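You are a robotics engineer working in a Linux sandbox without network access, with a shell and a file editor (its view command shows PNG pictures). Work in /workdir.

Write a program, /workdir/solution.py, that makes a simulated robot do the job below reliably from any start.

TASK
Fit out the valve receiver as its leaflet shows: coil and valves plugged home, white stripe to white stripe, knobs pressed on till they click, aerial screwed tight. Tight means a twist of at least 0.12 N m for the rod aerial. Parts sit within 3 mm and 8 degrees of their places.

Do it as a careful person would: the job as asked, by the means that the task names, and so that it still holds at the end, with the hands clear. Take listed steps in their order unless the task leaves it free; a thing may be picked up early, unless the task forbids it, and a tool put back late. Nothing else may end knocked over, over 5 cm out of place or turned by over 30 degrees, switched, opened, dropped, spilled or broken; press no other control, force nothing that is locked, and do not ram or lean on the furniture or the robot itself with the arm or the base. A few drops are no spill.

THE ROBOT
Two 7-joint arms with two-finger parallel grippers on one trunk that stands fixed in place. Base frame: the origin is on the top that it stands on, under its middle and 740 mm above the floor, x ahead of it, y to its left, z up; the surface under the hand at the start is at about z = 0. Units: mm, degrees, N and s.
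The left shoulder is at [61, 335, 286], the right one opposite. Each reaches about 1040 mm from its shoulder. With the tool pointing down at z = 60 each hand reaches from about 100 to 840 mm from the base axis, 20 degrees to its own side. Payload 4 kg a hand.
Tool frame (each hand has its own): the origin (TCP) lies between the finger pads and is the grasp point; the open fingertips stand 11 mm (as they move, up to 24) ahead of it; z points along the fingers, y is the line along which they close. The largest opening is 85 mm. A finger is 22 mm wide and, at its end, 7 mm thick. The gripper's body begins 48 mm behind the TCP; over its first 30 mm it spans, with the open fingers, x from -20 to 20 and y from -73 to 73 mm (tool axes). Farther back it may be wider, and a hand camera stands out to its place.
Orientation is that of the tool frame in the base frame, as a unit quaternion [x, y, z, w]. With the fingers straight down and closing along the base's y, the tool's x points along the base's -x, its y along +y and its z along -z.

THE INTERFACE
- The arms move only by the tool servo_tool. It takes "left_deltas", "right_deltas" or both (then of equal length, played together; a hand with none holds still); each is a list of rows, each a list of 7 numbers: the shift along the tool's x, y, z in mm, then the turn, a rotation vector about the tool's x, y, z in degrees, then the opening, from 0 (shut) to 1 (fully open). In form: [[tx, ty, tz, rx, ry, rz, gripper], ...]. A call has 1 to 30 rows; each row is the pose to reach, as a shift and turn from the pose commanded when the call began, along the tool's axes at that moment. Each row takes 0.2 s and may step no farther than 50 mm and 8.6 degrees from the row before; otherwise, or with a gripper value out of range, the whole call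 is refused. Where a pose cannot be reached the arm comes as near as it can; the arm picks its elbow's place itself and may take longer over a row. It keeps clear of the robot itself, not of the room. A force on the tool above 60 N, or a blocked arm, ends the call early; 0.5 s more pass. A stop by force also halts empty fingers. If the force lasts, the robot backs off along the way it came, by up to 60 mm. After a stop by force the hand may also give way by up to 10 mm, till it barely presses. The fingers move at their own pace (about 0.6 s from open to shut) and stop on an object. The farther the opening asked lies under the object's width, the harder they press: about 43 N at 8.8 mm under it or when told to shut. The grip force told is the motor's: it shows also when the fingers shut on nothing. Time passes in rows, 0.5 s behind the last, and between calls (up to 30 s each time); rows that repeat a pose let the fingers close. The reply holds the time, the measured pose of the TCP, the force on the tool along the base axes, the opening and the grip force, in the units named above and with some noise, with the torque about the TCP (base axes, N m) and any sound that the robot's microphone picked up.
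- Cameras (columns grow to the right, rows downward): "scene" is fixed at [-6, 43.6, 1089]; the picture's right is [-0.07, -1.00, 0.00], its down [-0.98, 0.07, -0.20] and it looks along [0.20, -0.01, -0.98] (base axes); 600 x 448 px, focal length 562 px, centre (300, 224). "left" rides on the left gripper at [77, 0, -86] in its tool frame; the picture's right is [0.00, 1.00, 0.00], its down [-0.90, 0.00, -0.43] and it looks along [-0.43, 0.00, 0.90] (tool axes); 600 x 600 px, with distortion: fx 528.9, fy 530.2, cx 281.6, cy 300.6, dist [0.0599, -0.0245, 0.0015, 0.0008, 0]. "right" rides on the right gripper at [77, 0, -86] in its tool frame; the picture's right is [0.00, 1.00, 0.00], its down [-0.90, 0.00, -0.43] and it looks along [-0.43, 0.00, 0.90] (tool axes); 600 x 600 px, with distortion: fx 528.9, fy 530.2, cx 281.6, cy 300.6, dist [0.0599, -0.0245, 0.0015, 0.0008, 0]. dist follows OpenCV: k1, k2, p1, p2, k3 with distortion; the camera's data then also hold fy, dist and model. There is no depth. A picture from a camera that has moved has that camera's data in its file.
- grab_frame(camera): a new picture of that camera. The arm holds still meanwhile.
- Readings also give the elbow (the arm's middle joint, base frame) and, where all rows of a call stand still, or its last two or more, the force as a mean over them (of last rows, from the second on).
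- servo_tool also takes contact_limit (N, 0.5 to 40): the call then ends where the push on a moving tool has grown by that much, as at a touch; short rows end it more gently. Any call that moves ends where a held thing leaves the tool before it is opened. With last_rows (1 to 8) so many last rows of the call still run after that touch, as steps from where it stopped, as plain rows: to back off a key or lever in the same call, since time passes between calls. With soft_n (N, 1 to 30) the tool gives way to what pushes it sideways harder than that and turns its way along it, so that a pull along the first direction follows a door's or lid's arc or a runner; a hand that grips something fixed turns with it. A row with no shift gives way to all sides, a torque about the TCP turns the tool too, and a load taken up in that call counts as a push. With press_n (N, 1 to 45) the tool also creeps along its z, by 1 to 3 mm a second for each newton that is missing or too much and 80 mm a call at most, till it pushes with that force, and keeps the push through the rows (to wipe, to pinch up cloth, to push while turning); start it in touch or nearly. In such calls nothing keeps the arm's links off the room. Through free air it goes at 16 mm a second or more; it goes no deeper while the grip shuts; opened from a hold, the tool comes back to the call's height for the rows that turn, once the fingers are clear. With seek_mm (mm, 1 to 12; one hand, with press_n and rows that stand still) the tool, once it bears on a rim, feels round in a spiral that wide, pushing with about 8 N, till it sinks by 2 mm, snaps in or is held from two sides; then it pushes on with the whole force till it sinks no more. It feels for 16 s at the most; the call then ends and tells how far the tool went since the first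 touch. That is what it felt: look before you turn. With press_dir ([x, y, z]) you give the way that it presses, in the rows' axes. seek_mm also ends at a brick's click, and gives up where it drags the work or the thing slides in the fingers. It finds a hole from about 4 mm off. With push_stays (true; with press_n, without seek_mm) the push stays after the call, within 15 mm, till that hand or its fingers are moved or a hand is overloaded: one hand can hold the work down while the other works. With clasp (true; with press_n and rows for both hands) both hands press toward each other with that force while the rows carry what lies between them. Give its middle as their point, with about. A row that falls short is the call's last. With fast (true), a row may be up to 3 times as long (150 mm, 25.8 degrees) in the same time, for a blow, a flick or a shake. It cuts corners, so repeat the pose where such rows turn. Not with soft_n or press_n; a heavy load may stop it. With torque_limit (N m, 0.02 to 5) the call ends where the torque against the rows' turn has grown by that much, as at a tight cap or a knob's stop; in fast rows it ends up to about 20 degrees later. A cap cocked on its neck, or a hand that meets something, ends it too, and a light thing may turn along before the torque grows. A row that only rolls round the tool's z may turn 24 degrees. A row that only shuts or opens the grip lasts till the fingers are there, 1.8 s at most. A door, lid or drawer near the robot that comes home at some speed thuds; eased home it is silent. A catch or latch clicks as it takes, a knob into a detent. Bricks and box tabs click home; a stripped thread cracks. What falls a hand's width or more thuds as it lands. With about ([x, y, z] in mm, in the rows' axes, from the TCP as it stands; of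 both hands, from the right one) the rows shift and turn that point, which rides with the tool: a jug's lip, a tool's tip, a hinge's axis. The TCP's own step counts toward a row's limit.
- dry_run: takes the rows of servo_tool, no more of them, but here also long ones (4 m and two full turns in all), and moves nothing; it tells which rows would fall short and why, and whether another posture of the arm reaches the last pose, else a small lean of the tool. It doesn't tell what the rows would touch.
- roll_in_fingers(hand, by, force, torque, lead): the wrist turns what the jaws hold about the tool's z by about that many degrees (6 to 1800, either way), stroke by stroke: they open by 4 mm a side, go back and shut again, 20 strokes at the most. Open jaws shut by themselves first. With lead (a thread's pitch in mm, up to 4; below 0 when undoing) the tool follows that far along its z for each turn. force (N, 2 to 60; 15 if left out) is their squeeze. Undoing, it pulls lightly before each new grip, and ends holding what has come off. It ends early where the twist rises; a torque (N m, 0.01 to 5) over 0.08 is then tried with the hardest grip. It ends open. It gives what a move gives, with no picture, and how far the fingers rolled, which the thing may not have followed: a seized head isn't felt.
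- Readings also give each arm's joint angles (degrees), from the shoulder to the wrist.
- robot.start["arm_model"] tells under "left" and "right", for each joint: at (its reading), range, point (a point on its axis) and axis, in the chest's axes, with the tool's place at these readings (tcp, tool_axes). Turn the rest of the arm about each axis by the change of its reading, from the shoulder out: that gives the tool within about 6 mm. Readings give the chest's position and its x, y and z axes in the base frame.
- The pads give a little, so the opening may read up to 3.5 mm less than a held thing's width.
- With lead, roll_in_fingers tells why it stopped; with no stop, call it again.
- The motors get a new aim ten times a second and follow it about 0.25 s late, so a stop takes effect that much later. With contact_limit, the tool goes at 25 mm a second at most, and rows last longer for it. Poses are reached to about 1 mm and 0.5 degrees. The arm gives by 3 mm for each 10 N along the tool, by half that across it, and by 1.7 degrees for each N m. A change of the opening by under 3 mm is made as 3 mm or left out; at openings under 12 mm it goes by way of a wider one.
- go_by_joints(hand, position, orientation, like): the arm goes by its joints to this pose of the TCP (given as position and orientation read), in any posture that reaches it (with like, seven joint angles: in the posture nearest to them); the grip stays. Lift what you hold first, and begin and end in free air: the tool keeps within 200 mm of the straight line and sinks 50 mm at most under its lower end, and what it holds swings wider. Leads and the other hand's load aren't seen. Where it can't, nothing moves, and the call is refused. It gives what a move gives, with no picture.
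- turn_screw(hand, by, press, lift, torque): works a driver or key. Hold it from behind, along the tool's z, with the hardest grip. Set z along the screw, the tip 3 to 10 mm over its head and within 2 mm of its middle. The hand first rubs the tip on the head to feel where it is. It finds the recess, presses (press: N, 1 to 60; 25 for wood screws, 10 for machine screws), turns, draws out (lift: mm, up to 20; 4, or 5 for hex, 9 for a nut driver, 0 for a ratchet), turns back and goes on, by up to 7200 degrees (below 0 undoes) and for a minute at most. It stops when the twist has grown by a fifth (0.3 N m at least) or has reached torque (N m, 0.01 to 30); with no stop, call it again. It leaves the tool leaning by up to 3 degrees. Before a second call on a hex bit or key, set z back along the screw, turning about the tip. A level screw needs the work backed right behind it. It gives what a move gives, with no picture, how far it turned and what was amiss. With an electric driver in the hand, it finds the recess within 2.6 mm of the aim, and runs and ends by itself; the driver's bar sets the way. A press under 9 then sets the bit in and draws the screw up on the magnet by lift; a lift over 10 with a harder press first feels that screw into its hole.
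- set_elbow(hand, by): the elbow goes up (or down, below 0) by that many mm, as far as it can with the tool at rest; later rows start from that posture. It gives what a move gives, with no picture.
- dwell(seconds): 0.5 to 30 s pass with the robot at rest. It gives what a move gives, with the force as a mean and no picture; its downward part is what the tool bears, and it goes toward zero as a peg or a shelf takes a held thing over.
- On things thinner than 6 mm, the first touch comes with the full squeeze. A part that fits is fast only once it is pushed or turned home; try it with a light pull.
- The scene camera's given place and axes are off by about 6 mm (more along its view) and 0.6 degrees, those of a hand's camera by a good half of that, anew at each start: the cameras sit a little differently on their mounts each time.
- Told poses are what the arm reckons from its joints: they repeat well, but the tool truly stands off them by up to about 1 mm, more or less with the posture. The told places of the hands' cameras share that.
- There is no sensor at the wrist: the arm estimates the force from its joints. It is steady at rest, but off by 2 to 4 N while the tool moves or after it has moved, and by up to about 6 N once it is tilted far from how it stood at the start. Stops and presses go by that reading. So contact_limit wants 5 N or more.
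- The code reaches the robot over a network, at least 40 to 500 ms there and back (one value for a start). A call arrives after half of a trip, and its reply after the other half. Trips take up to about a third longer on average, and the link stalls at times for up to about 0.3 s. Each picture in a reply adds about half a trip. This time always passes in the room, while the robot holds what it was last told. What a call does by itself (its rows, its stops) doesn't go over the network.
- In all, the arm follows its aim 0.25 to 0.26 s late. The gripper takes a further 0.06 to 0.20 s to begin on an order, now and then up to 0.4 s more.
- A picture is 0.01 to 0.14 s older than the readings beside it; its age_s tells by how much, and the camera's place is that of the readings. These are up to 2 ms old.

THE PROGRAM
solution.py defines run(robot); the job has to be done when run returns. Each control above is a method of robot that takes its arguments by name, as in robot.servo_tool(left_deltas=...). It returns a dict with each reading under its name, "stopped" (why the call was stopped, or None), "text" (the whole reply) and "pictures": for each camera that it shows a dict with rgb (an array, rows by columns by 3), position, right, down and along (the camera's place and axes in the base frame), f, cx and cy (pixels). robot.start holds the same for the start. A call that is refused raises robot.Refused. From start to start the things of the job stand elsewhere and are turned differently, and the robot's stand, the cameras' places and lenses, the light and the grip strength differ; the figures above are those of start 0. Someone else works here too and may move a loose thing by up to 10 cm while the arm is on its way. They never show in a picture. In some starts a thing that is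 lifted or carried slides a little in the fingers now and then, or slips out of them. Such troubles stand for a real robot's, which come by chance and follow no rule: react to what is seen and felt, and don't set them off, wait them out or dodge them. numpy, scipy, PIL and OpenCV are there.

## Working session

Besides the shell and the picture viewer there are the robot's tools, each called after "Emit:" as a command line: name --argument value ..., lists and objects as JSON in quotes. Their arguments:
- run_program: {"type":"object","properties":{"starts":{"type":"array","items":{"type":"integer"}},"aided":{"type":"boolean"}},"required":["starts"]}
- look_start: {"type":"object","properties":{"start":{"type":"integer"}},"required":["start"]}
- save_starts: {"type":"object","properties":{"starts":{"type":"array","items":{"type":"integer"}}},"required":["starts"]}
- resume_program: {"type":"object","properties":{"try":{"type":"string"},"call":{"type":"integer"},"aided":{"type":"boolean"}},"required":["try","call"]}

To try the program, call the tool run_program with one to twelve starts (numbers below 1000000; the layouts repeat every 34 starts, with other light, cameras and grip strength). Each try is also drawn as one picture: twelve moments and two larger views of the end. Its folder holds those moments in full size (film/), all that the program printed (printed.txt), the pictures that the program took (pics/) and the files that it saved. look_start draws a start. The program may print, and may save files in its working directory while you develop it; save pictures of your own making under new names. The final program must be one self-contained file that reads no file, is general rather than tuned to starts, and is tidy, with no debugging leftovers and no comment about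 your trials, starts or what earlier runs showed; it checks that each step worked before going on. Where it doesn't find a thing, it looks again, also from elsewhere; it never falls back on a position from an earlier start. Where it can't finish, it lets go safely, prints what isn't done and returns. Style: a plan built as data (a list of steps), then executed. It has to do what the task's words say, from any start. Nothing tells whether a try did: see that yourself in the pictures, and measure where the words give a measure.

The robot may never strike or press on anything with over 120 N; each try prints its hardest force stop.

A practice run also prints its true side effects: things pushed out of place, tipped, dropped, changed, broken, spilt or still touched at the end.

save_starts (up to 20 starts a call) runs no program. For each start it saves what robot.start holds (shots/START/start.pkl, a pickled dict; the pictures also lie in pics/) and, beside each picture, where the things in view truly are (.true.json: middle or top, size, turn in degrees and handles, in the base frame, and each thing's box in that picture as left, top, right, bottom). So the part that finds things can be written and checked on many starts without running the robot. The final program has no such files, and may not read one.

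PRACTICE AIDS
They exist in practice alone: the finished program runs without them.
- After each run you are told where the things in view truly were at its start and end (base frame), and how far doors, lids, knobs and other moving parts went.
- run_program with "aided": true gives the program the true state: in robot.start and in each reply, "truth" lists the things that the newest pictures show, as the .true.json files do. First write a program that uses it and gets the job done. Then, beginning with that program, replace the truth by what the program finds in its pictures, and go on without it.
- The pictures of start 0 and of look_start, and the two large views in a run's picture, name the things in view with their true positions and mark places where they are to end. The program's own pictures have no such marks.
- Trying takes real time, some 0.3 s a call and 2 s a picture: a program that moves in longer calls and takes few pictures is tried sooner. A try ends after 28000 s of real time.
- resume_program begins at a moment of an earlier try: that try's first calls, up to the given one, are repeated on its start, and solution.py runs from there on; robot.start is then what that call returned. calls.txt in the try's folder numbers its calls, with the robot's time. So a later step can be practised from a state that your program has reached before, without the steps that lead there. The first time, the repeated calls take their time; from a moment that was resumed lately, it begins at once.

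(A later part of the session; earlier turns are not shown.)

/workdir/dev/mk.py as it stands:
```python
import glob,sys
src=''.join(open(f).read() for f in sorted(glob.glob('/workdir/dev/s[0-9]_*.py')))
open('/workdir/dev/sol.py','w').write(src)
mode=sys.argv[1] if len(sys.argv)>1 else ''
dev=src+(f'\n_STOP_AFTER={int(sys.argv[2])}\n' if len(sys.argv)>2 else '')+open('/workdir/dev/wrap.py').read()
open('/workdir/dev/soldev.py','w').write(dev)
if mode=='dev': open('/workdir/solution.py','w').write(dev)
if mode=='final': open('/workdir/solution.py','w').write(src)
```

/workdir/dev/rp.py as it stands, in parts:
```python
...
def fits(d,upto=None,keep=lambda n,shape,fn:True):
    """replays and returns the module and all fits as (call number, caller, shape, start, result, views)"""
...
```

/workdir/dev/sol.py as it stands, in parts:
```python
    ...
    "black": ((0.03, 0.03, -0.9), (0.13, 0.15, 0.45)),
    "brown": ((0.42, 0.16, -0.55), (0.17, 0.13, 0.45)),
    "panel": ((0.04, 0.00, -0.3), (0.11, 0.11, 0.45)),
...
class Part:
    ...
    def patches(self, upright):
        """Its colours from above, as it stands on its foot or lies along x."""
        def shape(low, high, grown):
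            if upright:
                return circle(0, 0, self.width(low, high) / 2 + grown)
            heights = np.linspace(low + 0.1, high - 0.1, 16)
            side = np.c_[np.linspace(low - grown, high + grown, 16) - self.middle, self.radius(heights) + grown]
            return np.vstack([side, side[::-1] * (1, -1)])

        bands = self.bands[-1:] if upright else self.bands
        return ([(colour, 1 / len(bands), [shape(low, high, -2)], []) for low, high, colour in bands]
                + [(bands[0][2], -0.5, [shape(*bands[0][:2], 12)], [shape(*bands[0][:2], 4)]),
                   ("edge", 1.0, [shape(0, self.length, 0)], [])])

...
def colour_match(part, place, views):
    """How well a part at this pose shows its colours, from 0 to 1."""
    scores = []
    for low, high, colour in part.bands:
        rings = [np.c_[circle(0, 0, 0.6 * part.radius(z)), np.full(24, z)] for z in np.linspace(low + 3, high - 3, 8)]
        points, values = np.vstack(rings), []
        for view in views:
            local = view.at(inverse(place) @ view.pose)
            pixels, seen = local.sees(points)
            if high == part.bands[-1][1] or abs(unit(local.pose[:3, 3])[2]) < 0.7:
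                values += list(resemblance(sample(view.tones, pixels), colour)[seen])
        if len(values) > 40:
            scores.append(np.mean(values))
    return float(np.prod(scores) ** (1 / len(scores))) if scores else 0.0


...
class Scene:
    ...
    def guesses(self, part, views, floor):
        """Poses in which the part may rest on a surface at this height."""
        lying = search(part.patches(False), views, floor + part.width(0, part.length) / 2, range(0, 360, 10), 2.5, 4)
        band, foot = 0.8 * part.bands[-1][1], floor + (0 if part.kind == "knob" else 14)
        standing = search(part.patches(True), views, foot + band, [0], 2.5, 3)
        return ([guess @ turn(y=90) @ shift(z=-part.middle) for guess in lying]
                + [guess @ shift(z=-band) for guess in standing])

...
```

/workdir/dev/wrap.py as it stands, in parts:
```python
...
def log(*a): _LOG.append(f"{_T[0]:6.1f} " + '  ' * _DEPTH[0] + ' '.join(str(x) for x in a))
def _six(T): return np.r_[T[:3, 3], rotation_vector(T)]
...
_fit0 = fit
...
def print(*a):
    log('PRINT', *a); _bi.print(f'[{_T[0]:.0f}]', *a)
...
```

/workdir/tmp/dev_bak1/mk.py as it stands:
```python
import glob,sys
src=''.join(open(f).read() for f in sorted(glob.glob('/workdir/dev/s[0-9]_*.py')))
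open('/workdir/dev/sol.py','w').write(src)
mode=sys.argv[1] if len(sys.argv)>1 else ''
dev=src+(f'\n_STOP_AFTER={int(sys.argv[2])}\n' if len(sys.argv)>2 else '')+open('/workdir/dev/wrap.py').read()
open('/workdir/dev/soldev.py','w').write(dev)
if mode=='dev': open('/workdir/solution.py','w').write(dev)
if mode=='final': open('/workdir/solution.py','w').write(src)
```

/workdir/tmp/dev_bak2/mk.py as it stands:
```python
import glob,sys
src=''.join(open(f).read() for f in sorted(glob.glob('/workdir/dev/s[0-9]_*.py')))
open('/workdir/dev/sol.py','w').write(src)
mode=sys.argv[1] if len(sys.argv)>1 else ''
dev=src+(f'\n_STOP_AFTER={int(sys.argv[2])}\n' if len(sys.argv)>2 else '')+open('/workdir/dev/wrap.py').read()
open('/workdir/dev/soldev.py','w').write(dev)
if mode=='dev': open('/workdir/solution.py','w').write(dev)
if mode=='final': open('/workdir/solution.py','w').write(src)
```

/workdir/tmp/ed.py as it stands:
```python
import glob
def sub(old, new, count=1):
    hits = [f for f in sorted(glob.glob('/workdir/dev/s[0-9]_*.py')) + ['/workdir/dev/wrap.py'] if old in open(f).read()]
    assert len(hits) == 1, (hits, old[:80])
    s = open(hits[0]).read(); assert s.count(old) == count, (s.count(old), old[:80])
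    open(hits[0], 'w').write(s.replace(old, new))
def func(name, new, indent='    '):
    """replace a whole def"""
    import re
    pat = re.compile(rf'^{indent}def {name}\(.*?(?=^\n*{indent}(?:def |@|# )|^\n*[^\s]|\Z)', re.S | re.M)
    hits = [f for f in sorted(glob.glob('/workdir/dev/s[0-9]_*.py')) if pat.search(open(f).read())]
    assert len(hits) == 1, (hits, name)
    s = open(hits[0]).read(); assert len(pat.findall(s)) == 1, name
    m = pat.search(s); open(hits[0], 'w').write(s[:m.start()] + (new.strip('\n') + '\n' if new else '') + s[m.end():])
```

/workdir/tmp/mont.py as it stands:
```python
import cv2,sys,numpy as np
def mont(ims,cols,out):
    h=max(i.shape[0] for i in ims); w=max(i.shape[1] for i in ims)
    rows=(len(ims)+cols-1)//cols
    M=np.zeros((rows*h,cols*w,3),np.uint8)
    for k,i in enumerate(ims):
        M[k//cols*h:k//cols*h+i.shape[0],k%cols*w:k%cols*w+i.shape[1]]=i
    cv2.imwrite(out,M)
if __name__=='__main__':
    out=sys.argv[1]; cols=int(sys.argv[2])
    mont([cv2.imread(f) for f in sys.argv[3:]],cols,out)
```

```bash
cd /workdir && cat > tmp/e3.py <<'E'
from ed import *
sub('"brown": ((0.42, 0.16, -0.55)', '"brown": ((0.40, 0.21, -0.42)')
sub('''    scores = []
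    for low, high, colour in part.bands:''', '''    scores, weights = [], []
    for low, high, colour in part.bands:''')
sub('''            scores.append(np.mean(values))
    return float(np.prod(scores) ** (1 / len(scores))) if scores else 0.0''', '''            scores.append(np.log(np.mean(values) + 1e-6))
            weights.append(min(high - low, 24))
    return math.exp(np.average(scores, weights=weights)) if scores else 0.0''')
sub('''[(colour, 1 / len(bands), [shape(low, high, -2)], []) for low, high, colour in bands]''', '''[(colour, 1 / len(bands), [shape(low, high, -2)], []) for low, high, colour in bands]''')
sub('''        bands = self.bands[-1:] if upright else self.bands
''', '''        bands = self.bands[-1:] if upright else self.bands[:2]
''')
sub('''        band, foot = 0.8 * part.bands[-1][1], floor''', '''        band, foot = 0.9 * part.bands[-1][1], floor''')
E
cd tmp && python e3.py && cd .. && python dev/mk.py dev && python tmp/t8.py | cut -c20-175
```

```text
[-1. -0.] c1 red 0.57 e6  ora 0.63 e1  coi 0.53 e1  aer 0.66 e1  gol 0.64 e1  cre 0.53 e2  sil 0.45 e1  cle 0.40 e2  15.1
0. 2.] c1 red 0.58 e1  ora 0.62 e0  coi 0.48 e1  aer 0.62 e1  gol 0.61 e0  cre 0.58 e1  sil 0.56 e10! cle 0.54 e2  14.0
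0. 1.] c1 red 0.42 e1  ora 0.46 e2  coi 0.40 e1  aer 0.54 e2  gol 0.45 e1  cre 0.47 e1  sil 0.36 e3  cle 0.45 e3  16.6
-0.  2.] c1 red 0.52 e6  ora 0.40 e3  coi 0.40 e4  aer 0.55 e3  gol 0.55 e2  cre 0.52 e3  sil 0.34 e2  cle 0.46 e2  16.4
0. 1.] c1 red 0.59 e6  ora 0.62 e3  coi 0.52 e3  aer 0.57 e3  gol 0.34 e2  cre 0.53 e2  sil 0.43 e0  cle 0.41 e1  16.5
-0. -2.] c0 red 0.53 e1  ora 0.46 e1  coi 0.51 e1  aer 0.63 e2  gol 0.50 e1  cre 0.55 e1  sil 0.54 e1  cle 0.54 e1  16.5
[-1.  1.] c1 red 0.35 e3  ora 0.54 e1  coi 0.50 e1  aer 0.59 e1  gol 0.58 e1  cre 0.52 e1  sil 0.41 e1  cle 0.38 e1  16.7
[-0.  0.] c1 red 0.58 e3  ora 0.65 e1  coi 0.47 e2  aer 0.62 e1  gol 0.63 e1  cre 0.61 e3  sil 0.52 e3  cle 0.42 e2  16.8
[-0.  1.] c1 red 0.38 e1  ora 0.60 e1  coi 0.34 e1  aer 0.48 e1  gol 0.49 e1  cre 0.45 e1  sil 0.42 e1  cle 0.34 e3  16.5
[0. 1.] c1 red 0.50 e2  ora 0.55 e2  coi 0.48 e3  aer 0.61 e2  gol 0.54 e1  cre 0.52 e1  sil 0.41 e1  cle 0.30 e1  16.4
0. 1.] c0 red 0.61 e1  ora 0.62 e2  coi 0.44 e1  aer 0.51 e1  gol 0.62 e1  cre 0.48 e1  sil 0.43 e1  cle 0.48 e1  16.4
[-1.  1.] c1 red 0.59 e1  ora 0.59 e5  coi 0.51 e5  aer 0.54 e5  gol 0.52 e3  cre 0.62 e3  sil 0.43 e1  cle 0.47 e6  16.1
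```

Emit:
run_program --starts '[2,3,17,30,0,1,6,9]'

```text
start 2: the program ran to its end; ended at 1591 s after 675 calls; force stops 0; side effects: none; picture: runs/023_start2/film.png
truly, at the start (base frame, mm): receiver cabinet middle [273.0, -54.0, 46.0], turned 3.0 degrees; green coil middle [315.0, -384.0, 25.0], turned -85.0 degrees; red valve middle [230.0, 121.0, 24.0], turned 60.0 degrees; gold valve middle [386.0, -424.0, 24.0], turned -170.0 degrees; silver valve middle [397.0, 268.0, 26.0], turned 112.0 degrees; clear valve middle [500.0, 91.0, 27.0], turned -61.0 degrees; small cream knob middle [295.0, 232.0, 19.0], turned -56.0 degrees; large orange knob middle [506.0, -361.0, 19.0], turned -128.0 degrees; rod aerial middle [281.0, -331.0, 88.0], turned 90.0 degrees; valve receiver leaflet middle [637.0, -100.0, 133.0], turned -90.0 degrees; beige work board middle [361.0, -86.0, 17.0], turned -90.0 degrees
truly, at the end (base frame, mm): receiver cabinet middle [274.0, -55.0, 46.0], turned 2.0 degrees; green coil middle [147.0, -26.0, 114.0], turned 2.0 degrees; red valve middle [209.0, -23.0, 120.0], turned 2.0 degrees; gold valve middle [271.0, -21.0, 122.0], turned 2.0 degrees; silver valve middle [333.0, -18.0, 128.0], turned 2.0 degrees; clear valve middle [395.0, -16.0, 133.0], turned 2.0 degrees; small cream knob middle [175.0, -95.0, 82.0], turned 46.0 degrees; large orange knob middle [305.0, -90.0, 84.0], turned -17.0 degrees; rod aerial middle [398.0, -90.0, 146.0], turned -64.0 degrees; folded yellow t-shirt middle [117.0, -705.0, 31.0], turned -89.0 degrees; folded yellow t-shirt middle [120.0, -701.0, 10.0], turned -91.0 degrees
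[320] Trouble: the red valve has shifted in the right hand.
[357] Trouble: the red valve has shifted in the right hand.
[465] Trouble: the gold valve slipped out of the right hand.
[884] Trouble: the clear valve does not go home.
[897] Trouble: the clear valve is not where it was.
[1222] Trouble: the orange knob slipped out of the right hand.
[1289] Trouble: the right hand did not get hold of the orange knob.
[1443] Trouble: the rod aerial does not sit on its stud.
[1486] Trouble: the rod aerial has shifted in the right hand.
[1572] Trouble: the right hand did not get where it should.
[1575] Trouble: the right arm finds no free way.
[1576] Trouble: the right arm finds no free way.
[1578] Trouble: the right arm finds no free way.
[1578] Trouble: the right arm finds no free way.
[1578] Trouble: the right arm finds no free way.
[1591] Not done: screw on the aerial; take the hands clear.
cpu 119 t 1591

start 3: the program ran to its end; ended at 970 s after 428 calls; force stops 0; side effects: none; picture: runs/023_start3/film.png
truly, at the start (base frame, mm): receiver cabinet middle [266.0, 64.0, 46.0], turned 13.0 degrees; green coil middle [507.0, -241.0, 25.0], turned -22.0 degrees; red valve middle [193.0, 272.0, 24.0], turned -23.0 degrees; gold valve middle [445.0, -314.0, 24.0], turned -114.0 degrees; silver valve middle [484.0, 96.0, 26.0], turned 109.0 degrees; clear valve middle [447.0, 356.0, 28.0], turned 70.0 degrees; small cream knob middle [371.0, 315.0, 19.0], turned -166.0 degrees; large orange knob middle [474.0, -94.0, 19.0], turned -168.0 degrees; rod aerial middle [281.0, -231.0, 88.0], turned 90.0 degrees; beige work board middle [361.0, 14.0, 17.0], turned -90.0 degrees; valve receiver leaflet middle [647.0, 27.0, 133.0], turned -90.0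 degrees
truly, at the end (base frame, mm): receiver cabinet middle [266.0, 65.0, 46.0], turned 14.0 degrees; green coil middle [136.0, 69.0, 114.0], turned 14.0 degrees; red valve middle [197.0, 84.0, 120.0], turned 14.0 degrees; gold valve middle [257.0, 97.0, 121.0], turned 14.0 degrees; silver valve middle [312.0, 113.0, 140.0], turned 15.0 degrees; clear valve middle [447.0, 356.0, 28.0], turned 70.0 degrees; small cream knob middle [371.0, 315.0, 19.0], turned -166.0 degrees; large orange knob middle [474.0, -94.0, 19.0], turned -168.0 degrees; rod aerial middle [281.0, -231.0, 88.0], turned 90.0 degrees; folded yellow t-shirt middle [117.0, -605.0, 31.0], turned -89.0 degrees; folded yellow t-shirt middle [120.0, -601.0, 10.0], turned -91.0 degrees
[302] Trouble: the left arm does not reach the place of the red valve.
[604] Trouble: the silver valve has shifted in the right hand.
[605] Trouble: the left arm finds no free way.
[605] Trouble: the left arm finds no free way.
[605] Trouble: the left arm finds no free way.
[749] Trouble: the silver valve does not go home.
[764] Trouble: the silver valve is not where it was.
[862] Trouble: the silver valve is not where it was.
[960] Trouble: the silver valve is not where it was.
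[970] Not done: plug in the silver valve; plug in the clear valve; press on the cream knob; press on the orange knob; screw on the aerial; take the hands clear.
cpu 87 t 970

start 17: the program ran to its end; ended at 2045 s after 772 calls; force stops 0; side effects: none; picture: runs/023_start17/film.png
truly, at the start (base frame, mm): receiver cabinet middle [321.0, 14.0, 49.0], turned -90.0 degrees; green coil middle [417.0, -124.0, 25.0], turned -176.0 degrees; red valve middle [139.0, 58.0, 24.0], turned 70.0 degrees; gold valve middle [440.0, 26.0, 24.0], turned 15.0 degrees; silver valve middle [437.0, 314.0, 26.0], turned 22.0 degrees; clear valve middle [390.0, 403.0, 25.0], turned 47.0 degrees; small cream knob middle [440.0, 155.0, 19.0], turned -53.0 degrees; large orange knob middle [322.0, -330.0, 19.0], turned -2.0 degrees; rod aerial middle [231.0, -231.0, 88.0], turned 90.0 degrees; valve receiver leaflet middle [592.0, 46.0, 133.0], turned -89.0 degrees; beige work board middle [311.0, 14.0, 17.0], turned -90.0 degrees
truly, at the end (base frame, mm): receiver cabinet middle [321.0, 14.0, 49.0], turned -90.0 degrees; green coil middle [355.0, 139.0, 119.0], turned -90.0 degrees; red valve middle [355.0, 76.0, 124.0], turned -90.0 degrees; gold valve middle [355.0, 15.0, 125.0], turned -90.0 degrees; silver valve middle [355.0, -48.0, 129.0], turned -90.0 degrees; clear valve middle [355.0, -110.0, 133.0], turned -90.0 degrees; small cream knob middle [285.0, 114.0, 86.0], turned -41.0 degrees; large orange knob middle [285.0, -16.0, 86.0], turned -40.0 degrees; rod aerial middle [281.0, -110.0, 143.0], turned -180.0 degrees; folded yellow t-shirt middle [67.0, -605.0, 31.0], turned -89.0 degrees; folded yellow t-shirt middle [70.0, -601.0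, 10.0], turned -91.0 degrees
[461] Trouble: the green coil cannot be taken by its top.
[605] Trouble: the green coil slipped out of the right hand.
[818] Trouble: the red valve slipped out of the left hand.
[942] Trouble: the red valve has shifted in the right hand.
[944] Trouble: the left arm finds no free way.
[944] Trouble: the left arm finds no free way.
[1325] Trouble: the silver valve has shifted in the right hand.
[1511] Trouble: the clear valve has shifted in the right hand.
[1920] Trouble: the right hand did not get where it should.
[1924] Trouble: the right arm finds no free way.
[1928] Trouble: the right arm finds no free way.
[1930] Trouble: the right arm finds no free way.
[1931] Trouble: the right arm finds no free way.
[2023] Trouble: the right hand did not get where it should.
[2027] Trouble: the right arm finds no free way.
[2030] Trouble: the right arm finds no free way.
[2045] Not done: screw on the aerial; take the hands clear.
cpu 205 t 2045

start 30: the program ran to its end; ended at 375 s after 172 calls; force stops 0; side effects: none; picture: runs/023_start30/film.png
truly, at the start (base frame, mm): receiver cabinet middle [317.0, -173.0, 49.0], turned 15.0 degrees; green coil middle [299.0, -415.0, 25.0], turned 173.0 degrees; red valve middle [258.0, 267.0, 24.0], turned -18.0 degrees; gold valve middle [485.0, -375.0, 24.0], turned 116.0 degrees; silver valve middle [283.0, 244.0, 26.0], turned 153.0 degrees; clear valve middle [423.0, 252.0, 28.0], turned 137.0 degrees; small cream knob middle [463.0, 12.0, 19.0], turned 90.0 degrees; large orange knob middle [419.0, -440.0, 19.0], turned 45.0 degrees; rod aerial middle [271.0, -328.0, 88.0], turned 92.0 degrees; valve receiver leaflet middle [643.0, -104.0, 133.0], turned -91.0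 degrees; beige work board middle [344.0, -81.0, 17.0], turned -88.0 degrees
truly, at the end (base frame, mm): receiver cabinet middle [317.0, -174.0, 49.0], turned 16.0 degrees; green coil middle [190.0, -176.0, 119.0], turned 16.0 degrees; red valve middle [254.0, 268.0, 24.0], turned 158.0 degrees; gold valve middle [485.0, -375.0, 24.0], turned 117.0 degrees; silver valve middle [283.0, 243.0, 26.0], turned 153.0 degrees; clear valve middle [423.0, 251.0, 28.0], turned 137.0 degrees; small cream knob middle [463.0, 12.0, 19.0], turned 90.0 degrees; large orange knob middle [419.0, -441.0, 19.0], turned 45.0 degrees; rod aerial middle [272.0, -328.0, 88.0], turned 92.0 degrees
[241] Trouble: the right arm finds no free way.
[241] Trouble: the right arm finds no free way.
[259] Trouble: the right arm finds no free way.
[273] Trouble: the right arm finds no free way.
[275] Trouble: there is no room to take hold of the red valve.
[356] Trouble: the right arm finds no free way.
[363] Trouble: the left arm finds no free way.
[367] Trouble: the left arm finds no free way.
[375] Not done: plug in the red valve; plug in the gold valve; plug in the silver valve; plug in the clear valve; press on the cream knob; press on the orange knob; screw on the aerial; take the hands clear.
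cpu 71 t 375

start 0: the program ran to its end; ended at 469 s after 139 calls; force stops 0; side effects: none; picture: runs/023_start0/film.png
truly, at the start (base frame, mm): receiver cabinet middle [239.0, -116.0, 46.0], turned 170.0 degrees; green coil middle [420.0, -230.0, 25.0], turned 116.0 degrees; red valve middle [202.0, 335.0, 24.0], turned -22.0 degrees; gold valve middle [321.0, -365.0, 24.0], turned -178.0 degrees; silver valve middle [374.0, 271.0, 26.0], turned -101.0 degrees; clear valve middle [295.0, 285.0, 28.0], turned 54.0 degrees; small cream knob middle [454.0, 221.0, 19.0], turned 24.0 degrees; large orange knob middle [413.0, -357.0, 19.0], turned 14.0 degrees; rod aerial middle [231.0, -281.0, 88.0], turned 90.0 degrees; valve receiver leaflet middle [591.0, -51.0, 133.0], turned -89.0 degrees; beige work board middle [311.0, -36.0, 17.0], turned -90.0 degrees
truly, at the end (base frame, mm): receiver cabinet middle [239.0, -116.0, 46.0], turned 170.0 degrees; green coil middle [420.0, -230.0, 25.0], turned 116.0 degrees; red valve middle [202.0, 335.0, 24.0], turned -22.0 degrees; gold valve middle [321.0, -365.0, 24.0], turned -178.0 degrees; silver valve middle [374.0, 271.0, 26.0], turned -101.0 degrees; clear valve middle [295.0, 285.0, 28.0], turned 54.0 degrees; small cream knob middle [454.0, 221.0, 19.0], turned 24.0 degrees; large orange knob middle [413.0, -357.0, 19.0], turned 14.0 degrees; rod aerial middle [231.0, -281.0, 88.0], turned 90.0 degrees; folded yellow t-shirt middle [67.0, -655.0, 31.0], turned -89.0 degrees; folded yellow t-shirt middle [70.0, -651.0, 10.0], turned -91.0 degrees
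[84] Trouble: the right camera does not show the cabinet where it should.
[138] Trouble: the right camera does not show the cabinet where it should.
[192] Trouble: the right camera does not show the cabinet where it should.
[246] Trouble: the right camera does not show the cabinet where it should.
[300] Trouble: the right camera does not show the cabinet where it should.
[354] Trouble: the right camera does not show the cabinet where it should.
[408] Trouble: the right camera does not show the cabinet where it should.
[462] Trouble: the right camera does not show the cabinet where it should.
[469] Not done: calibrate the cameras; find the parts; plug in the green coil; plug in the red valve; plug in the gold valve; plug in the silver valve; plug in the clear valve; press on the cream knob; press on the orange knob; screw on the aerial; take the hands clear.
cpu 13 t 469

start 1: the program ran to its end; ended at 1023 s after 491 calls; force stops 0; side effects: none; picture: runs/023_start1/film.png
truly, at the start (base frame, mm): receiver cabinet middle [294.0, 42.0, 49.0], turned 88.0 degrees; green coil middle [378.0, -382.0, 22.0], turned -165.0 degrees; red valve middle [153.0, -45.0, 24.0], turned 12.0 degrees; gold valve middle [323.0, -307.0, 24.0], turned 32.0 degrees; silver valve middle [275.0, 366.0, 26.0], turned -157.0 degrees; clear valve middle [378.0, 309.0, 28.0], turned -73.0 degrees; small cream knob middle [433.0, 201.0, 19.0], turned 28.0 degrees; large orange knob middle [425.0, -280.0, 19.0], turned -3.0 degrees; rod aerial middle [231.0, -231.0, 88.0], turned 90.0 degrees; valve receiver leaflet middle [588.0, -35.0, 133.0], turned -90.0 degrees; beige work board middle [311.0, 14.0, 17.0], turned -90.0 degrees
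truly, at the end (base frame, mm): receiver cabinet middle [294.0, 42.0, 49.0], turned 88.0 degrees; green coil middle [256.0, -81.0, 119.0], turned 88.0 degrees; red valve middle [258.0, -19.0, 124.0], turned 88.0 degrees; gold valve middle [261.0, 43.0, 124.0], turned 88.0 degrees; silver valve middle [263.0, 105.0, 129.0], turned 88.0 degrees; clear valve middle [265.0, 167.0, 133.0], turned 88.0 degrees; small cream knob middle [327.0, -59.0, 86.0], turned 116.0 degrees; large orange knob middle [331.0, 71.0, 86.0], turned 105.0 degrees; rod aerial middle [339.0, 164.0, 147.0], turned -131.0 degrees; folded yellow t-shirt middle [67.0, -605.0, 31.0], turned -89.0 degrees; folded yellow t-shirt middle [70.0, -601.0, 10.0], turned -91.0 degrees
[539] Trouble: the silver valve has shifted in the right hand.
[541] Trouble: the left arm finds no free way.
[541] Trouble: the left arm finds no free way.
[541] Trouble: the left arm finds no free way.
[1000] Trouble: the right hand did not get where it should.
[1003] Trouble: the right arm finds no free way.
[1005] Trouble: the right arm finds no free way.
[1007] Trouble: the right arm finds no free way.
[1007] Trouble: the right arm finds no free way.
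[1007] Trouble: the right arm finds no free way.
[1007] Trouble: the right arm finds no free way.
[1007] Trouble: the right arm finds no free way.
[1023] Not done: screw on the aerial; take the hands clear.
cpu 69 t 1023

start 6: the program ran to its end; ended at 247 s after 67 calls; force stops 0; side effects: none; picture: runs/023_start6/film.png
truly, at the start (base frame, mm): receiver cabinet middle [283.0, -45.0, 49.0], turned -87.0 degrees; green coil middle [495.0, -163.0, 25.0], turned -62.0 degrees; red valve middle [197.0, 156.0, 24.0], turned -115.0 degrees; gold valve middle [500.0, -347.0, 24.0], turned -37.0 degrees; silver valve middle [395.0, 64.0, 26.0], turned 21.0 degrees; clear valve middle [519.0, 187.0, 28.0], turned 17.0 degrees; small cream knob middle [482.0, 237.0, 19.0], turned 2.0 degrees; large orange knob middle [298.0, -443.0, 19.0], turned -98.0 degrees; rod aerial middle [281.0, -331.0, 88.0], turned 90.0 degrees; valve receiver leaflet middle [644.0, -105.0, 133.0], turned -91.0 degrees; beige work board middle [361.0, -86.0, 17.0], turned -90.0 degrees
truly, at the end (base frame, mm): receiver cabinet middle [283.0, -45.0, 49.0], turned -87.0 degrees; green coil middle [495.0, -163.0, 25.0], turned -62.0 degrees; red valve middle [197.0, 156.0, 24.0], turned -115.0 degrees; gold valve middle [500.0, -347.0, 24.0], turned -37.0 degrees; silver valve middle [395.0, 64.0, 26.0], turned 21.0 degrees; clear valve middle [519.0, 187.0, 28.0], turned 17.0 degrees; small cream knob middle [482.0, 237.0, 19.0], turned 2.0 degrees; large orange knob middle [298.0, -443.0, 19.0], turned -98.0 degrees; rod aerial middle [281.0, -331.0, 88.0], turned 90.0 degrees; folded yellow t-shirt middle [117.0, -705.0, 31.0], turned -89.0 degrees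; folded yellow t-shirt middle [120.0, -701.0, 10.0], turned -91.0 degrees
[56] Trouble: the left camera does not show the cabinet where it should.
[83] Trouble: the left camera does not show the cabinet where it should.
[109] Trouble: the left camera does not show the cabinet where it should.
[135] Trouble: the left camera does not show the cabinet where it should.
[161] Trouble: the left camera does not show the cabinet where it should.
[187] Trouble: the left camera does not show the cabinet where it should.
[214] Trouble: the left camera does not show the cabinet where it should.
[240] Trouble: the left camera does not show the cabinet where it should.
[246] Not done: calibrate the cameras; find the parts; plug in the green coil; plug in the red valve; plug in the gold valve; plug in the silver valve; plug in the clear valve; press on the cream knob; press on the orange knob; screw on the aerial; take the hands clear.
cpu 5 t 246

start 9: the program ran to its end; ended at 980 s after 447 calls; force stops 0; side effects: none; picture: runs/023_start9/film.png
truly, at the start (base frame, mm): receiver cabinet middle [360.0, -87.0, 49.0], turned 93.0 degrees; green coil middle [303.0, -443.0, 25.0], turned -176.0 degrees; red valve middle [208.0, 5.0, 24.0], turned 145.0 degrees; gold valve middle [356.0, -331.0, 61.0], turned -90.0 degrees; silver valve middle [491.0, 208.0, 26.0], turned 15.0 degrees; clear valve middle [361.0, 159.0, 70.0], turned -90.0 degrees; small cream knob middle [390.0, 261.0, 19.0], turned -142.0 degrees; large orange knob middle [385.0, -380.0, 19.0], turned 73.0 degrees; rod aerial middle [281.0, -331.0, 88.0], turned 90.0 degrees; valve receiver leaflet middle [640.0, -93.0, 133.0], turned -89.0 degrees; beige work board middle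 [361.0, -86.0, 17.0], turned -90.0 degrees
truly, at the end (base frame, mm): receiver cabinet middle [361.0, -87.0, 49.0], turned 93.0 degrees; green coil middle [333.0, -213.0, 119.0], turned 93.0 degrees; red valve middle [330.0, -151.0, 124.0], turned 93.0 degrees; gold valve middle [327.0, -89.0, 124.0], turned 93.0 degrees; silver valve middle [324.0, -27.0, 129.0], turned 93.0 degrees; clear valve middle [321.0, 35.0, 133.0], turned 93.0 degrees; small cream knob middle [401.0, -185.0, 86.0], turned 7.0 degrees; large orange knob middle [395.0, -55.0, 86.0], turned -171.0 degrees; rod aerial middle [394.0, 39.0, 146.0], turned -55.0 degrees; folded yellow t-shirt middle [117.0, -705.0, 31.0], turned -89.0 degrees; folded yellow t-shirt middle [120.0, -701.0, 10.0], turned -91.0 degrees
[957] Trouble: the right hand did not get where it should.
[961] Trouble: the right arm finds no free way.
[962] Trouble: the right arm finds no free way.
[964] Trouble: the right arm finds no free way.
[964] Trouble: the right arm finds no free way.
[964] Trouble: the right arm finds no free way.
[964] Trouble: the right arm finds no free way.
[964] Trouble: the right arm finds no free way.
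[980] Not done: screw on the aerial; take the hands clear.
cpu 58 t 980
```

```bash
cd /workdir && cat > tmp/L <<'E'
#!/bin/bash
# L run start t0 t1 [width]
awk -v a=$3 -v b=$4 '$1>=a && $1<=b' /workdir/runs/$1_start$2/log.txt | sed -E 's/ +/ /g; s/\[ /[/g; s/ \]/]/g; s/contact_limit/cl/; s/stopped in row.*as was asked.*/STOP/' | cut -c1-${5:-140}
E
chmod +x tmp/L; tmp/L 023 9 880 962 170 | tail -22; echo; tmp/L 023 1 960 1003 170; echo; tmp/L 023 6 0 57 | grep -v '#'; tmp/L 023 0 0 85 | grep -v '#'
```

```text
 895.6 #430 servo r [394. 38.5 185.3] J [47 32 -1 87 0 62 0] F [1.1 1.6 -1.7] w 25.0 0.1 tz 0.08 
 897.0 #431 servo r [393.7 38.2 244.7] J [47 28 -1 81 0 71 0] F [1.8 1.2 -1.7] w 25.0 0.1 tz 0.04 
 898.0 #432 servo r [393.8 38.5 239.] J [47 29 -1 81 0 70 0] F [2.3 1.3 -1.] w 25.0 0.1 tz 0.04 
 898.0 > run_down right rod aerial
 899.8 #433 servo r [393.7 37.9 183.9] J [47 32 -1 87 1 61 -1] F [1.3 2.2 -1.4] w 25.0 0.1 tz 0.1 
 922.0 #434 roll_ r [393.7 38.3 182.8] J [70 34 36 88 -22 64 -161] F [1.8 -0.1 -1.6] w 13.4 0.0 tz 0.02 {'by': 360} fingers rolled: 360.0 strokes: 3
 928.7 #435 servo r [393.5 38.4 182.6] J [41 33 -10 86 6 62 -5] F [2.9 0.2 -1.7] w 13.4 0.1 tz -0.04 
 951.4 #436 roll_ r [393.9 37.6 182.1] J [69 34 35 88 -22 64 -162] F [2. 1.7 -2.3] w 13.4 0.0 tz -0.03 {'by': 360} fingers rolled: 360.0 strokes: 3
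 954.3 #437 servo r [393.6 37.7 181.4] J [84 80 118 89 -80 117 -175] F [1.9 0.3 -2.1] w 13.4 0.1 tz 0.2 
 955.2 #438 servo r [393.5 36.5 181.4] J [84 80 118 90 -80 117 -175] F [1.7 0.4 -1.8] w 13.4 0.0 tz 0.2 
 956.1 #439 servo r [393.5 36.5 181.3] J [84 80 118 90 -80 117 -175] F [1.9 0.3 -1.8] w 13.4 0.1 tz 0.2 
 956.1 TROUBLE the right hand did not get where it should
 957.4 #440 servo r [393.3 36. 181.2] J [84 80 117 90 -80 117 -175] F [0.4 0.2 -1.1] w 25.0 0.0 tz 0.16 
 957.4 PRINT Trouble: the right hand did not get where it should.
 957.4 > recover 
 958.5 #441 servo r [392.8 33.1 211.4] J [84 76 118 88 -76 118 -175] F [2.1 2.3 -2.1] w 25.0 0.1 tz -0.01 
 959.4 #442 servo r [393.4 30.9 231.8] J [84 73 118 86 -74 118 -175] F [1.9 1.6 -1.5] w 25.0 0.1 tz 0.05 
 959.4 > screw_on rod aerial
 960.7 #443 servo r [392.5 29.7 243.7] J [84 72 118 85 -74 118 -175] F [1.9 1.8 -0.6] w 25.0 0.1 tz -0.03 
 960.7 TROUBLE the right arm finds no free way
 960.7 PRINT Trouble: the right arm finds no free way.
 960.7 > recover 

 960.4 #471 servo r [337.9 163.2 219.3] J [59 33 -1 78 0 61 3] F [-1. 0.3 1.3] w 7.7 47.0 tz -0.13 
 960.4 #472 pic right
 960.4 check_slip right [0.6 60. 62.5]
 960.4 confirm_cabinet 0.71 [293.5 41.7 88.3 0.2 0.3 88.2]
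 961.8 #473 servo r [338.1 162.6 202.2] J [59 34 -1 80 0 59 3] F [-0.9 -0.6 0.2] w 7.7 46.8 tz -0.18 
 965.1 #474 servo r [337.7 162.7 185.8] J [59 35 -1 81 0 56 3] F [0.2 -0.1 2.4] w 7.7 47.5 tz -0.03 {'cl': 5.0} STOP
 965.1 standing_proud right [-0.4 0.2 7. -0.1 0.1 49.8]
 966.1 #475 servo r [337.7 162.7 185.8] J [59 35 -1 81 0 56 3] F [0.4 0.1 2.6] w 25.9 0.1 tz -0.01 
 967.5 #476 servo r [338.3 162.6 244.6] J [59 32 -2 75 0 65 3] F [-1.3 0.1 1.2] w 25.9 0.1 tz -0.08 
 968.4 #477 servo r [338.2 162.7 244.5] J [59 32 -2 75 0 65 3] F [-1.2 0. 1.3] w 25.9 0.1 tz -0.09 
 969.9 #478 go_by r [338.6 164.3 239.2] J [60 38 0 64 0 78 -2] F [-0.6 0.1 1.7] w 25.9 0.1 tz -0.03 
 969.9 > run_down right rod aerial
 971.5 #479 servo r [338.5 164.7 183.2] J [60 41 0 70 0 69 -2] F [0.8 1.2 2.4] w 25.9 0.0 tz 0.02 
 994.4 #480 roll_ r [338.5 164.3 182.6] J [78 43 34 72 -24 72 -166] F [-0.9 0.6 0.3] w 13.6 0.1 tz -0.1 {'by': 360} fingers rolled: 360.0 strokes: 3
 996.9 #481 servo r [338. 164.4 182.1] J [91 80 116 72 -88 117 -176] F [-0.6 0.2 1.7] w 13.6 0.0 tz -0.14 
 997.8 #482 servo r [338.3 164.1 182.3] J [91 80 116 72 -88 117 -176] F [-0.7 0.3 1.9] w 13.6 0.0 tz -0.15 
 998.6 #483 servo r [338.3 164.1 182.3] J [91 80 116 72 -88 117 -176] F [-0.5 0.4 2.] w 13.6 0.1 tz -0.17 
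 998.6 TROUBLE the right hand did not get where it should
 999.7 #484 servo r [338.3 164.1 182.2] J [91 80 116 72 -88 117 -176] F [-0.6 0.3 1.8] w 25.6 0.0 tz -0.14 
 999.7 PRINT Trouble: the right hand did not get where it should.
 999.7 > recover 
1000.8 #485 servo r [337.7 160.9 212.5] J [91 76 115 71 -85 117 -175] F [-0.5 0.5 -0.1] w 25.6 0.0 tz -0.15 
1001.7 #486 servo r [337.9 159.5 231.7] J [91 74 114 69 -82 118 -176] F [0.6 -0.5 1.1] w 25.6 0.0 tz -0.02 
1001.7 > screw_on rod aerial
1003.0 #487 servo r [338.5 157.3 243.7] J [91 72 114 68 -82 118 -175] F [-0.3 0.2 0.4] w 25.6 0.0 tz -0.14 
1003.0 TROUBLE the right arm finds no free way
1003.0 PRINT Trouble: the right arm finds no free way.
1003.0 > recover 

 0.0 > find_receiver 
 28.1 find_cabinet True [287. -43.8 90.7 -0.2 -0.2 -86.7]
 28.1 > calibrate 
 56.5 confirm_cabinet 0.75 [287.7 -39.4 92.6 -0.1 0.2 -86.6]
 56.5 TROUBLE the left camera does not show the cabinet where it should
 56.5 PRINT Trouble: the left camera does not show the cabinet where it should.
 56.5 > recover 
 56.5 > calibrate 
 0.0 > find_receiver 
 29.1 find_cabinet True [238.7 -116.6 91.6 -1.8 0.1 169.8]
 29.1 > calibrate 
 56.6 confirm_cabinet 0.82 [237.5 -116.9 91.9 -0.7 -0.1 169.3]
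 83.8 confirm_cabinet 0.87 [242. -123.4 93.3 -1.5 0.6 169.8]
 83.8 TROUBLE the right camera does not show the cabinet where it should
 83.8 PRINT Trouble: the right camera does not show the cabinet where it should.
 83.8 > recover 
 83.8 > calibrate 
```

```bash
cd /workdir && cat > tmp/t28.py <<'E'
import sys; sys.path.insert(0,'dev')
from rp import *
for d,upto in (('runs/023_start6',19),('runs/023_start0',26)):
    m,F=fits(d,upto,lambda k,s,fn:'calibrate' in fn and 'confirm' not in fn)
    f=F[-1]; print(d,[(x[0],round(x[4].support,2)) for x in F], m._six(f[4].pose), [m._six(x) for x in f[4].mounts.values()])
    for v in f[5]:
        r=m._fit0(m.CABINET,f[3],[v],(5,5,3,1,1,2),(0,0),(5,3,1.5,0.7,0.35)); print('  ',round(r.support,2),m._six(r.pose))
E
python tmp/t28.py; tmp/L 023 1 525 542; tmp/L 023 3 590 606
```

```text
runs/023_start6 [(17, np.float64(0.41))] [287.9 -39.1  92.8  -0.3  -0.2 -86.7] [array([-1.9, -0.7, -0.2, -0.1,  0.4,  0.3])]
 527.1 #241 go_by l [300.4 436. 330.2] J [-22 -6 2 108 0 78 0] F [0.5 -1.4 0.3] w 85.1 0.0 tz -0.07 
 532.6 #242 go_by r [290.4 26.2 289.4] J [37 15 -2 98 -27 68 47] F [-0.5 -0.2 1.7] w 35.2 47.6 tz -0.05 
 538.0 #243 go_by r [262.1 104.1 286.8] J [65 24 0 79 0 77 -43] F [0.4 -0.4 -0.4] w 35.2 48.1 tz -0.16 
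 539.2 #244 go_by r [262.2 103.9 244.] J [65 26 0 84 0 70 -43] F [-0.7 0.5 1.6] w 35.2 47.9 tz -0.05 
 539.2 #245 pic right
 539.2 TROUBLE the silver valve has shifted in the right hand
 539.2 PRINT Trouble: the silver valve has shifted in the right hand.
 539.2 > recover 
 540.8 #246 servo r [262.2 103.9 287.4] J [65 24 0 79 0 77 -43] F [0. 1.3 0.6] w 35.2 47.2 tz -0.18 
 540.8 > push_home silver valve
 540.8 > line_up right
 540.8 > inspect right
 540.8 TROUBLE the left arm finds no free way
 540.8 PRINT Trouble: the left arm finds no free way.
 540.8 > recover 
 540.8 > push_home silver valve
 540.8 > line_up right
 540.8 > inspect right
 540.8 TROUBLE the left arm finds no free way
 540.8 PRINT Trouble: the left arm finds no free way.
 540.8 > recover 
 540.8 > push_home silver valve
 540.8 > line_up right
 540.8 > inspect right
 540.8 TROUBLE the left arm finds no free way
 540.8 PRINT Trouble: the left arm finds no free way.
 540.8 > recover 
 540.8 > put_down right
 593.9 #263 go_by r [349.7 -39.8 314.9] J [12 5 -1 119 -54 58 -103] F [-0.7 -0.1 -0.6] w 34.7 50.8 tz 0.0 
 593.9 #264 pic left
 593.9 stripe 81.5 0.32 [-1. 0.6 62.9] [3.8 -0.4 -99.9] [-0.4 -1.7 1.9 0.3 -0. -0.1]
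 593.9 #265 pic right
 593.9 inspect right [-0.6 0.7 57.4] [0.9 -1.7 -100.]
 598.9 #266 go_by l [350.3 436.9 329.9] J [-2 0 19 102 0 78 0] F [0. 0.1 -0.3] w 84.6 0.0 tz -0.14 
 602.5 #267 go_by r [313.8 111.6 245.3] J [62 29 0 79 2 71 -129] F [-0.1 0.4 -0.4] w 34.7 50.6 tz -0.02 
 602.5 #268 pic right
 602.5 check_slip right [2. 56.3 55.5]
 602.5 confirm_cabinet 0.78 [265.4 65.3 86.4 -0.4 -1.6 13.5]
 603.9 #269 servo r [314.7 111.3 184.9] J [62 32 1 85 2 61 -130] F [-0.3 0.5 0.3] w 34.7 50.5 tz -0.02 
 603.9 #270 pic right
 603.9 TROUBLE the silver valve has shifted in the right hand
 603.9 PRINT Trouble: the silver valve has shifted in the right hand.
 603.9 > recover 
 605.4 #271 servo r [315.2 111.9 290.] J [62 28 1 73 2 78 -129] F [0.6 1.3 0.2] w 34.7 50.8 tz -0.07 
 605.4 > push_home silver valve
 605.4 > line_up right
 605.4 > inspect right
 605.4 TROUBLE the left arm finds no free way
 605.4 PRINT Trouble: the left arm finds no free way.
 605.4 > recover 
 605.4 > push_home silver valve
 605.4 > line_up right
 605.4 > inspect right
 605.4 TROUBLE the left arm finds no free way
 605.4 PRINT Trouble: the left arm finds no free way.
 605.4 > recover 
 605.4 > push_home silver valve
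 605.4 > line_up right
 605.4 > inspect right
 605.4 TROUBLE the left arm finds no free way
 605.4 PRINT Trouble: the left arm finds no free way.
 605.4 > recover 
 605.4 > put_down rightTraceback (most recent call last):
  File "/workdir/tmp/t28.py", line 7, in <module>
    r=m._fit0(m.CABINET,f[3],[v],(5,5,3,1,1,2),(0,0),(5,3,1.5,0.7,0.35)); print('  ',round(r.support,2),m._six(r.pose))
  File "/workdir/dev/rp.py", line 36, in f
    r=f0(shape,start,views,*a,**k); fr=sys._getframe(2); names=[]
                                       ~~~~~~~~~~~~~^^^
ValueError: call stack is not deep enough
```

```bash
cd /workdir && sed -i 's/r=m._fit0(m.CABINET/r=sol.fit(m.CABINET/; s/^from rp import \*/from rp import *\nimport sol/' tmp/t28.py && python tmp/t28.py; tmp/L 023 3 640 765 150 | grep -v 'go_by\|pic\|> '
```

```text
runs/023_start6 [(17, np.float64(0.41))] [287.9 -39.1  92.8  -0.3  -0.2 -86.7] [array([-1.9, -0.7, -0.2, -0.1,  0.4,  0.3])]
   0.23 [287.5 -46.1  92.3   0.3  -0.5 -87.3]
   0.34 [287.6 -38.   93.5   0.5  -0.  -86.7]
   0.75 [287.7 -39.4  92.8  -0.1   0.2 -86.6]
runs/023_start0 [(18, np.float64(0.84)), (26, np.float64(0.43))] [ 241.3 -118.6   93.5   -0.4    0.1  169.6] [array([-4.2,  1.8,  1.7, -0.5,  0.5,  0.4])]
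   0.33 [ 244.3 -116.6   93.6   -1.9    0.5  169.8]
   0.28 [ 243.5 -118.5   94.1   -2.    -1.4  166.7]
   0.87 [ 242.1 -123.4   93.4   -1.5    0.6  169.8]
 641.1 #288 servo r [360.6 -72.8 137.] J [40 24 -2 111 3 44 137] F [-1. 1. -0.6] w 55.4 0.0 tz -0.01 
 641.1 confirm_cabinet 0.75 [265.2 65.5 86.4 -0.1 -1.4 13.4]
 641.1 confirm orange knob True 0.57 [474. -93.5 10.7] [0 0 100]
 641.1 confirm silver valve True 0.35 [362.7 -73.2 22.2] [-2 0 100]
 641.1 confirm silver valve True 0.35 [362.7 -73.2 22.2] [-2 0 100]
 641.1 choose_grasp silver valve right cost 11 w 36/56 at [361.6 -73. 78.] lean 1 on part [0. 0. 55.8]
 643.2 #290 servo r [360.4 -72.7 138.4] J [40 24 -2 111 3 44 137] F [-1.1 0.2 -0.8] w 55.4 0.1 tz -0.01 
 646.4 #291 servo r [361.6 -73.3 78.2] J [39 31 -2 115 4 34 136] F [0.2 0.9 1.6] w 55.4 0.0 tz -0.03 {'cl': 8}
 648.1 #292 servo r [361.6 -73.1 78.4] J [39 31 -3 115 4 34 136] F [-0.2 1.8 1.7] w 35.1 49.7 tz -0.07 
 649.6 #293 servo r [361.5 -73.2 103.3] J [38 28 -3 114 4 38 136] F [-0.4 0.6 -0.3] w 35.1 48.8 tz -0.16 
 651.6 #294 servo r [361.6 -73.6 288.7] J [37 13 -4 95 2 71 138] F [0. 2.4 0.1] w 35.1 49.4 tz 0.06 
 674.5 stripe 275.5 0.30 [0.7 -0.4 63.1] [1.1 -1.2 -100.] [-0.4 -1.7 1.9 0.3 -0. -0.]
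 674.5 inspect right [1. -0.5 58.7] [-0.6 0.3 -100.]
 693.2 check_slip right [3.3 46.9 40.8]
 693.2 confirm_cabinet 0.77 [265.2 65.7 86.9 -0.2 -1.3 13.5]
 694.5 #307 servo r [316.3 112.3 186.6] J [61 32 1 85 1 61 127] F [1.4 1.7 1.4] w 34.3 50.6 tz -0.06 
 694.5 check_slip right [2.1 43.6 40.8]
 694.5 confirm_cabinet 0.76 [265.3 65.8 87.1 -0.2 -1.2 13.4]
 695.7 #309 servo r [317. 112.8 170.3] J [61 34 0 86 1 59 126] F [0.5 0.3 0.] w 34.3 50.5 tz -0.1 
 699.1 #310 servo r [317.3 112.6 148.2] J [62 35 2 88 0 56 127] F [-1. -0.2 3.9] w 34.3 51.1 tz -0.02 {'cl': 6.0}
 699.1 standing_proud right [0. -0.1 1.4 0. -0.1 -0.1]
 700.4 #311 servo r [317.4 112.8 148.2] J [61 35 2 88 0 56 127] F [-1.6 -1.7 9.3] w 34.3 50.9 tz 0.0 
 701.4 #312 servo r [317.5 112.8 148.1] J [61 35 2 88 0 56 127] F [-1.8 -2.2 11.1] w 34.3 51.3 tz 0.0 
 702.4 #313 servo r [317.6 112.8 148.1] J [61 35 2 88 0 56 127] F [-2. -2.6 12.8] w 34.3 50.5 tz 0.0 
 703.5 #314 servo r [317.6 112.8 148.2] J [61 35 2 88 0 56 127] F [-1.4 -1. 6.] w 34.3 50.9 tz -0.01 
 703.5 standing_proud right [0.2 0. 1.4 0. -0. -0.2]
 703.5 standing_proud right [0.2 0. 1.4 0. -0. -0.2]
 703.5 standing_proud right [0.2 0. 1.4 0. -0. -0.2]
 704.9 #315 servo r [317.7 112.9 148.1] J [61 36 2 88 0 56 127] F [-2.1 -2.6 12.8] w 34.3 50.3 tz 0.01 
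 706.2 #316 servo r [317.3 114.5 147.2] J [61 35 1 88 0 56 127] F [-4.6 -2. 17.7] w 36.3 47.9 tz -0.04 
 707.6 #317 servo r [317.3 114.6 147.1] J [61 35 1 88 0 56 127] F [-5.4 -3.3 23.7] w 36.7 48.2 tz -0.04 
 709.0 #318 servo r [317.3 117.2 146.1] J [61 36 1 88 0 55 127] F [-7.2 -1.2 29.2] w 36.3 48.7 tz -0.05 
 710.3 #319 servo r [317.1 118.1 145.4] J [61 36 1 88 0 55 127] F [-7.6 0.3 31.6] w 36.3 47.9 tz -0.07 
 711.5 #320 servo r [317.3 119. 144.6] J [61 36 1 88 0 55 127] F [-7.4 0.7 34.7] w 36.3 47.8 tz -0.03 
 712.6 #321 servo r [317.4 119.1 144.3] J [61 36 1 88 0 54 127] F [-6.7 -0.8 37.2] w 36.3 48.1 tz -0.03 
 713.6 #322 servo r [317.5 119.1 144.3] J [61 36 1 88 0 54 127] F [-7. -1.1 38.8] w 36.3 47.7 tz -0.02 
 715.5 #323 servo r [318.4 114.3 144.6] J [61 36 1 88 1 55 127] F [-1.1 1.6 7.3] w 35.9 48.1 tz -0.01 
 716.9 #324 servo r [318.4 114.1 144.7] J [61 36 1 88 1 55 127] F [-0.5 0.2 2.3] w 48.4 0.1 tz -0.01 
 718.3 #325 servo r [318.1 112.9 171.9] J [61 34 0 86 1 60 127] F [1.2 0.9 0.5] w 48.4 0.0 tz -0.01 
 719.5 #326 servo r [317.8 112.6 242.1] J [60 30 -1 79 2 71 126] F [-0.3 1.8 0.2] w 48.4 0.1 tz -0.01 
 720.9 #327 servo r [317.9 112.7 242.1] J [60 30 -1 79 2 71 126] F [-0.3 1.9 0.2] w 0.0 39.8 tz 0.0 
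 729.1 #329 servo r [315.7 112.7 225.2] J [60 31 -1 80 2 68 -3] F [-0.9 -0.4 1.8] w 0.0 39.7 tz 0.01 
 731.3 #330 servo r [315.9 113.1 216.4] J [60 31 -1 81 2 67 -3] F [0.1 1.4 2.1] w 0.0 40.1 tz 0.03 {'cl': 6.0} STOP
 732.7 #331 servo r [315.9 113.3 216.4] J [60 31 -1 82 2 67 -3] F [0.1 0.8 7.4] w 0.0 39.3 tz 0.05 
 734.1 #332 servo r [316.1 113.8 216.5] J [60 31 -1 82 2 66 -3] F [-0.5 -0.3 13.7] w 0.0 39.9 tz 0.06 
 735.4 #333 servo r [316.5 114.6 216.6] J [60 31 -1 82 2 66 -3] F [-0.9 -0.3 19.5] w 0.0 39.4 tz 0.09 
 736.8 #334 servo r [316.7 114.9 216.6] J [60 31 -1 82 2 66 -3] F [-1.1 -0.6 25.6] w 0.0 39.4 tz 0.1 
 738.1 #335 servo r [317.6 115.7 216.6] J [60 31 -1 82 2 66 -3] F [-0.8 -1. 31.6] w 0.0 39.5 tz 0.13 
 739.6 #336 servo r [317.9 116.1 216.6] J [60 31 -1 82 2 66 -3] F [-1.3 -1.6 38.2] w 0.0 39.6 tz 0.1 
 741.0 #337 servo r [318.6 117.3 216.7] J [60 31 -1 82 2 65 -3] F [-2.1 -1.8 43.6] w 0.0 39.1 tz 0.07 
 742.1 #338 servo r [319. 118.1 216.6] J [60 31 -1 82 2 65 -3] F [-1.8 -1.5 47.6] w 0.0 40.2 tz 0.06 
 743.1 #339 servo r [319. 118.5 216.6] J [60 31 -1 82 2 65 -3] F [-1.9 -1.6 49.4] w 0.0 39.7 tz 0.07 
 744.0 #340 servo r [319. 118.5 216.6] J [60 31 -1 82 2 65 -3] F [-1.9 -1.6 49.4] w 0.0 39.5 tz 0.07 
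 745.0 #341 servo r [318.7 119.1 216.5] J [60 31 -1 82 2 65 -3] F [-2.2 -1.9 50.6] w 0.0 39.2 tz 0.08 
 747.6 #342 servo r [315.9 112.6 216.7] J [60 31 -1 81 2 67 -3] F [-0.5 2.4 1.6] w 0.0 39.5 tz 0.08 
 748.9 #343 servo r [315.6 112.6 245.9] J [60 30 -1 78 2 72 -3] F [-1.4 0.8 -0.2] w 0.0 39.5 tz 0.04 
 748.9 TROUBLE the silver valve does not go home
 748.9 PRINT Trouble: the silver valve does not go home.
 748.9 choose_grasp silver valve left cost 9 w 36/56 at [316.8 112.4 146.9] lean 1 on part [0. -0. 55.8]
 754.4 #345 servo l [351.4 436.4 330.] J [-4 0 17 102 0 78 1] F [-0.5 -0.2 0.4] w 56.2 0.0 tz -0.15 
 754.4 #346 dry every row is in reach
 754.4 #347 dry every row is in reach
 754.4 #348 dry every row is in reach
 763.8 confirm_cabinet 0.62 [266. 65.8 86.7 -0.1 -1.3 13.5]
 763.8 confirm cream knob True 0.46 [371.2 315.7 12.1] [-1 -2 100]
 763.8 confirm silver valve False 0.00 [317.9 112.3 91.1] [-2 0 100]
 763.8 find silver valve False 0.00 [317.9 112.3 91.1] [-2 0 100]
 763.8 TROUBLE the silver valve is not where it was
 763.8 PRINT Trouble: the silver valve is not where it was.
```

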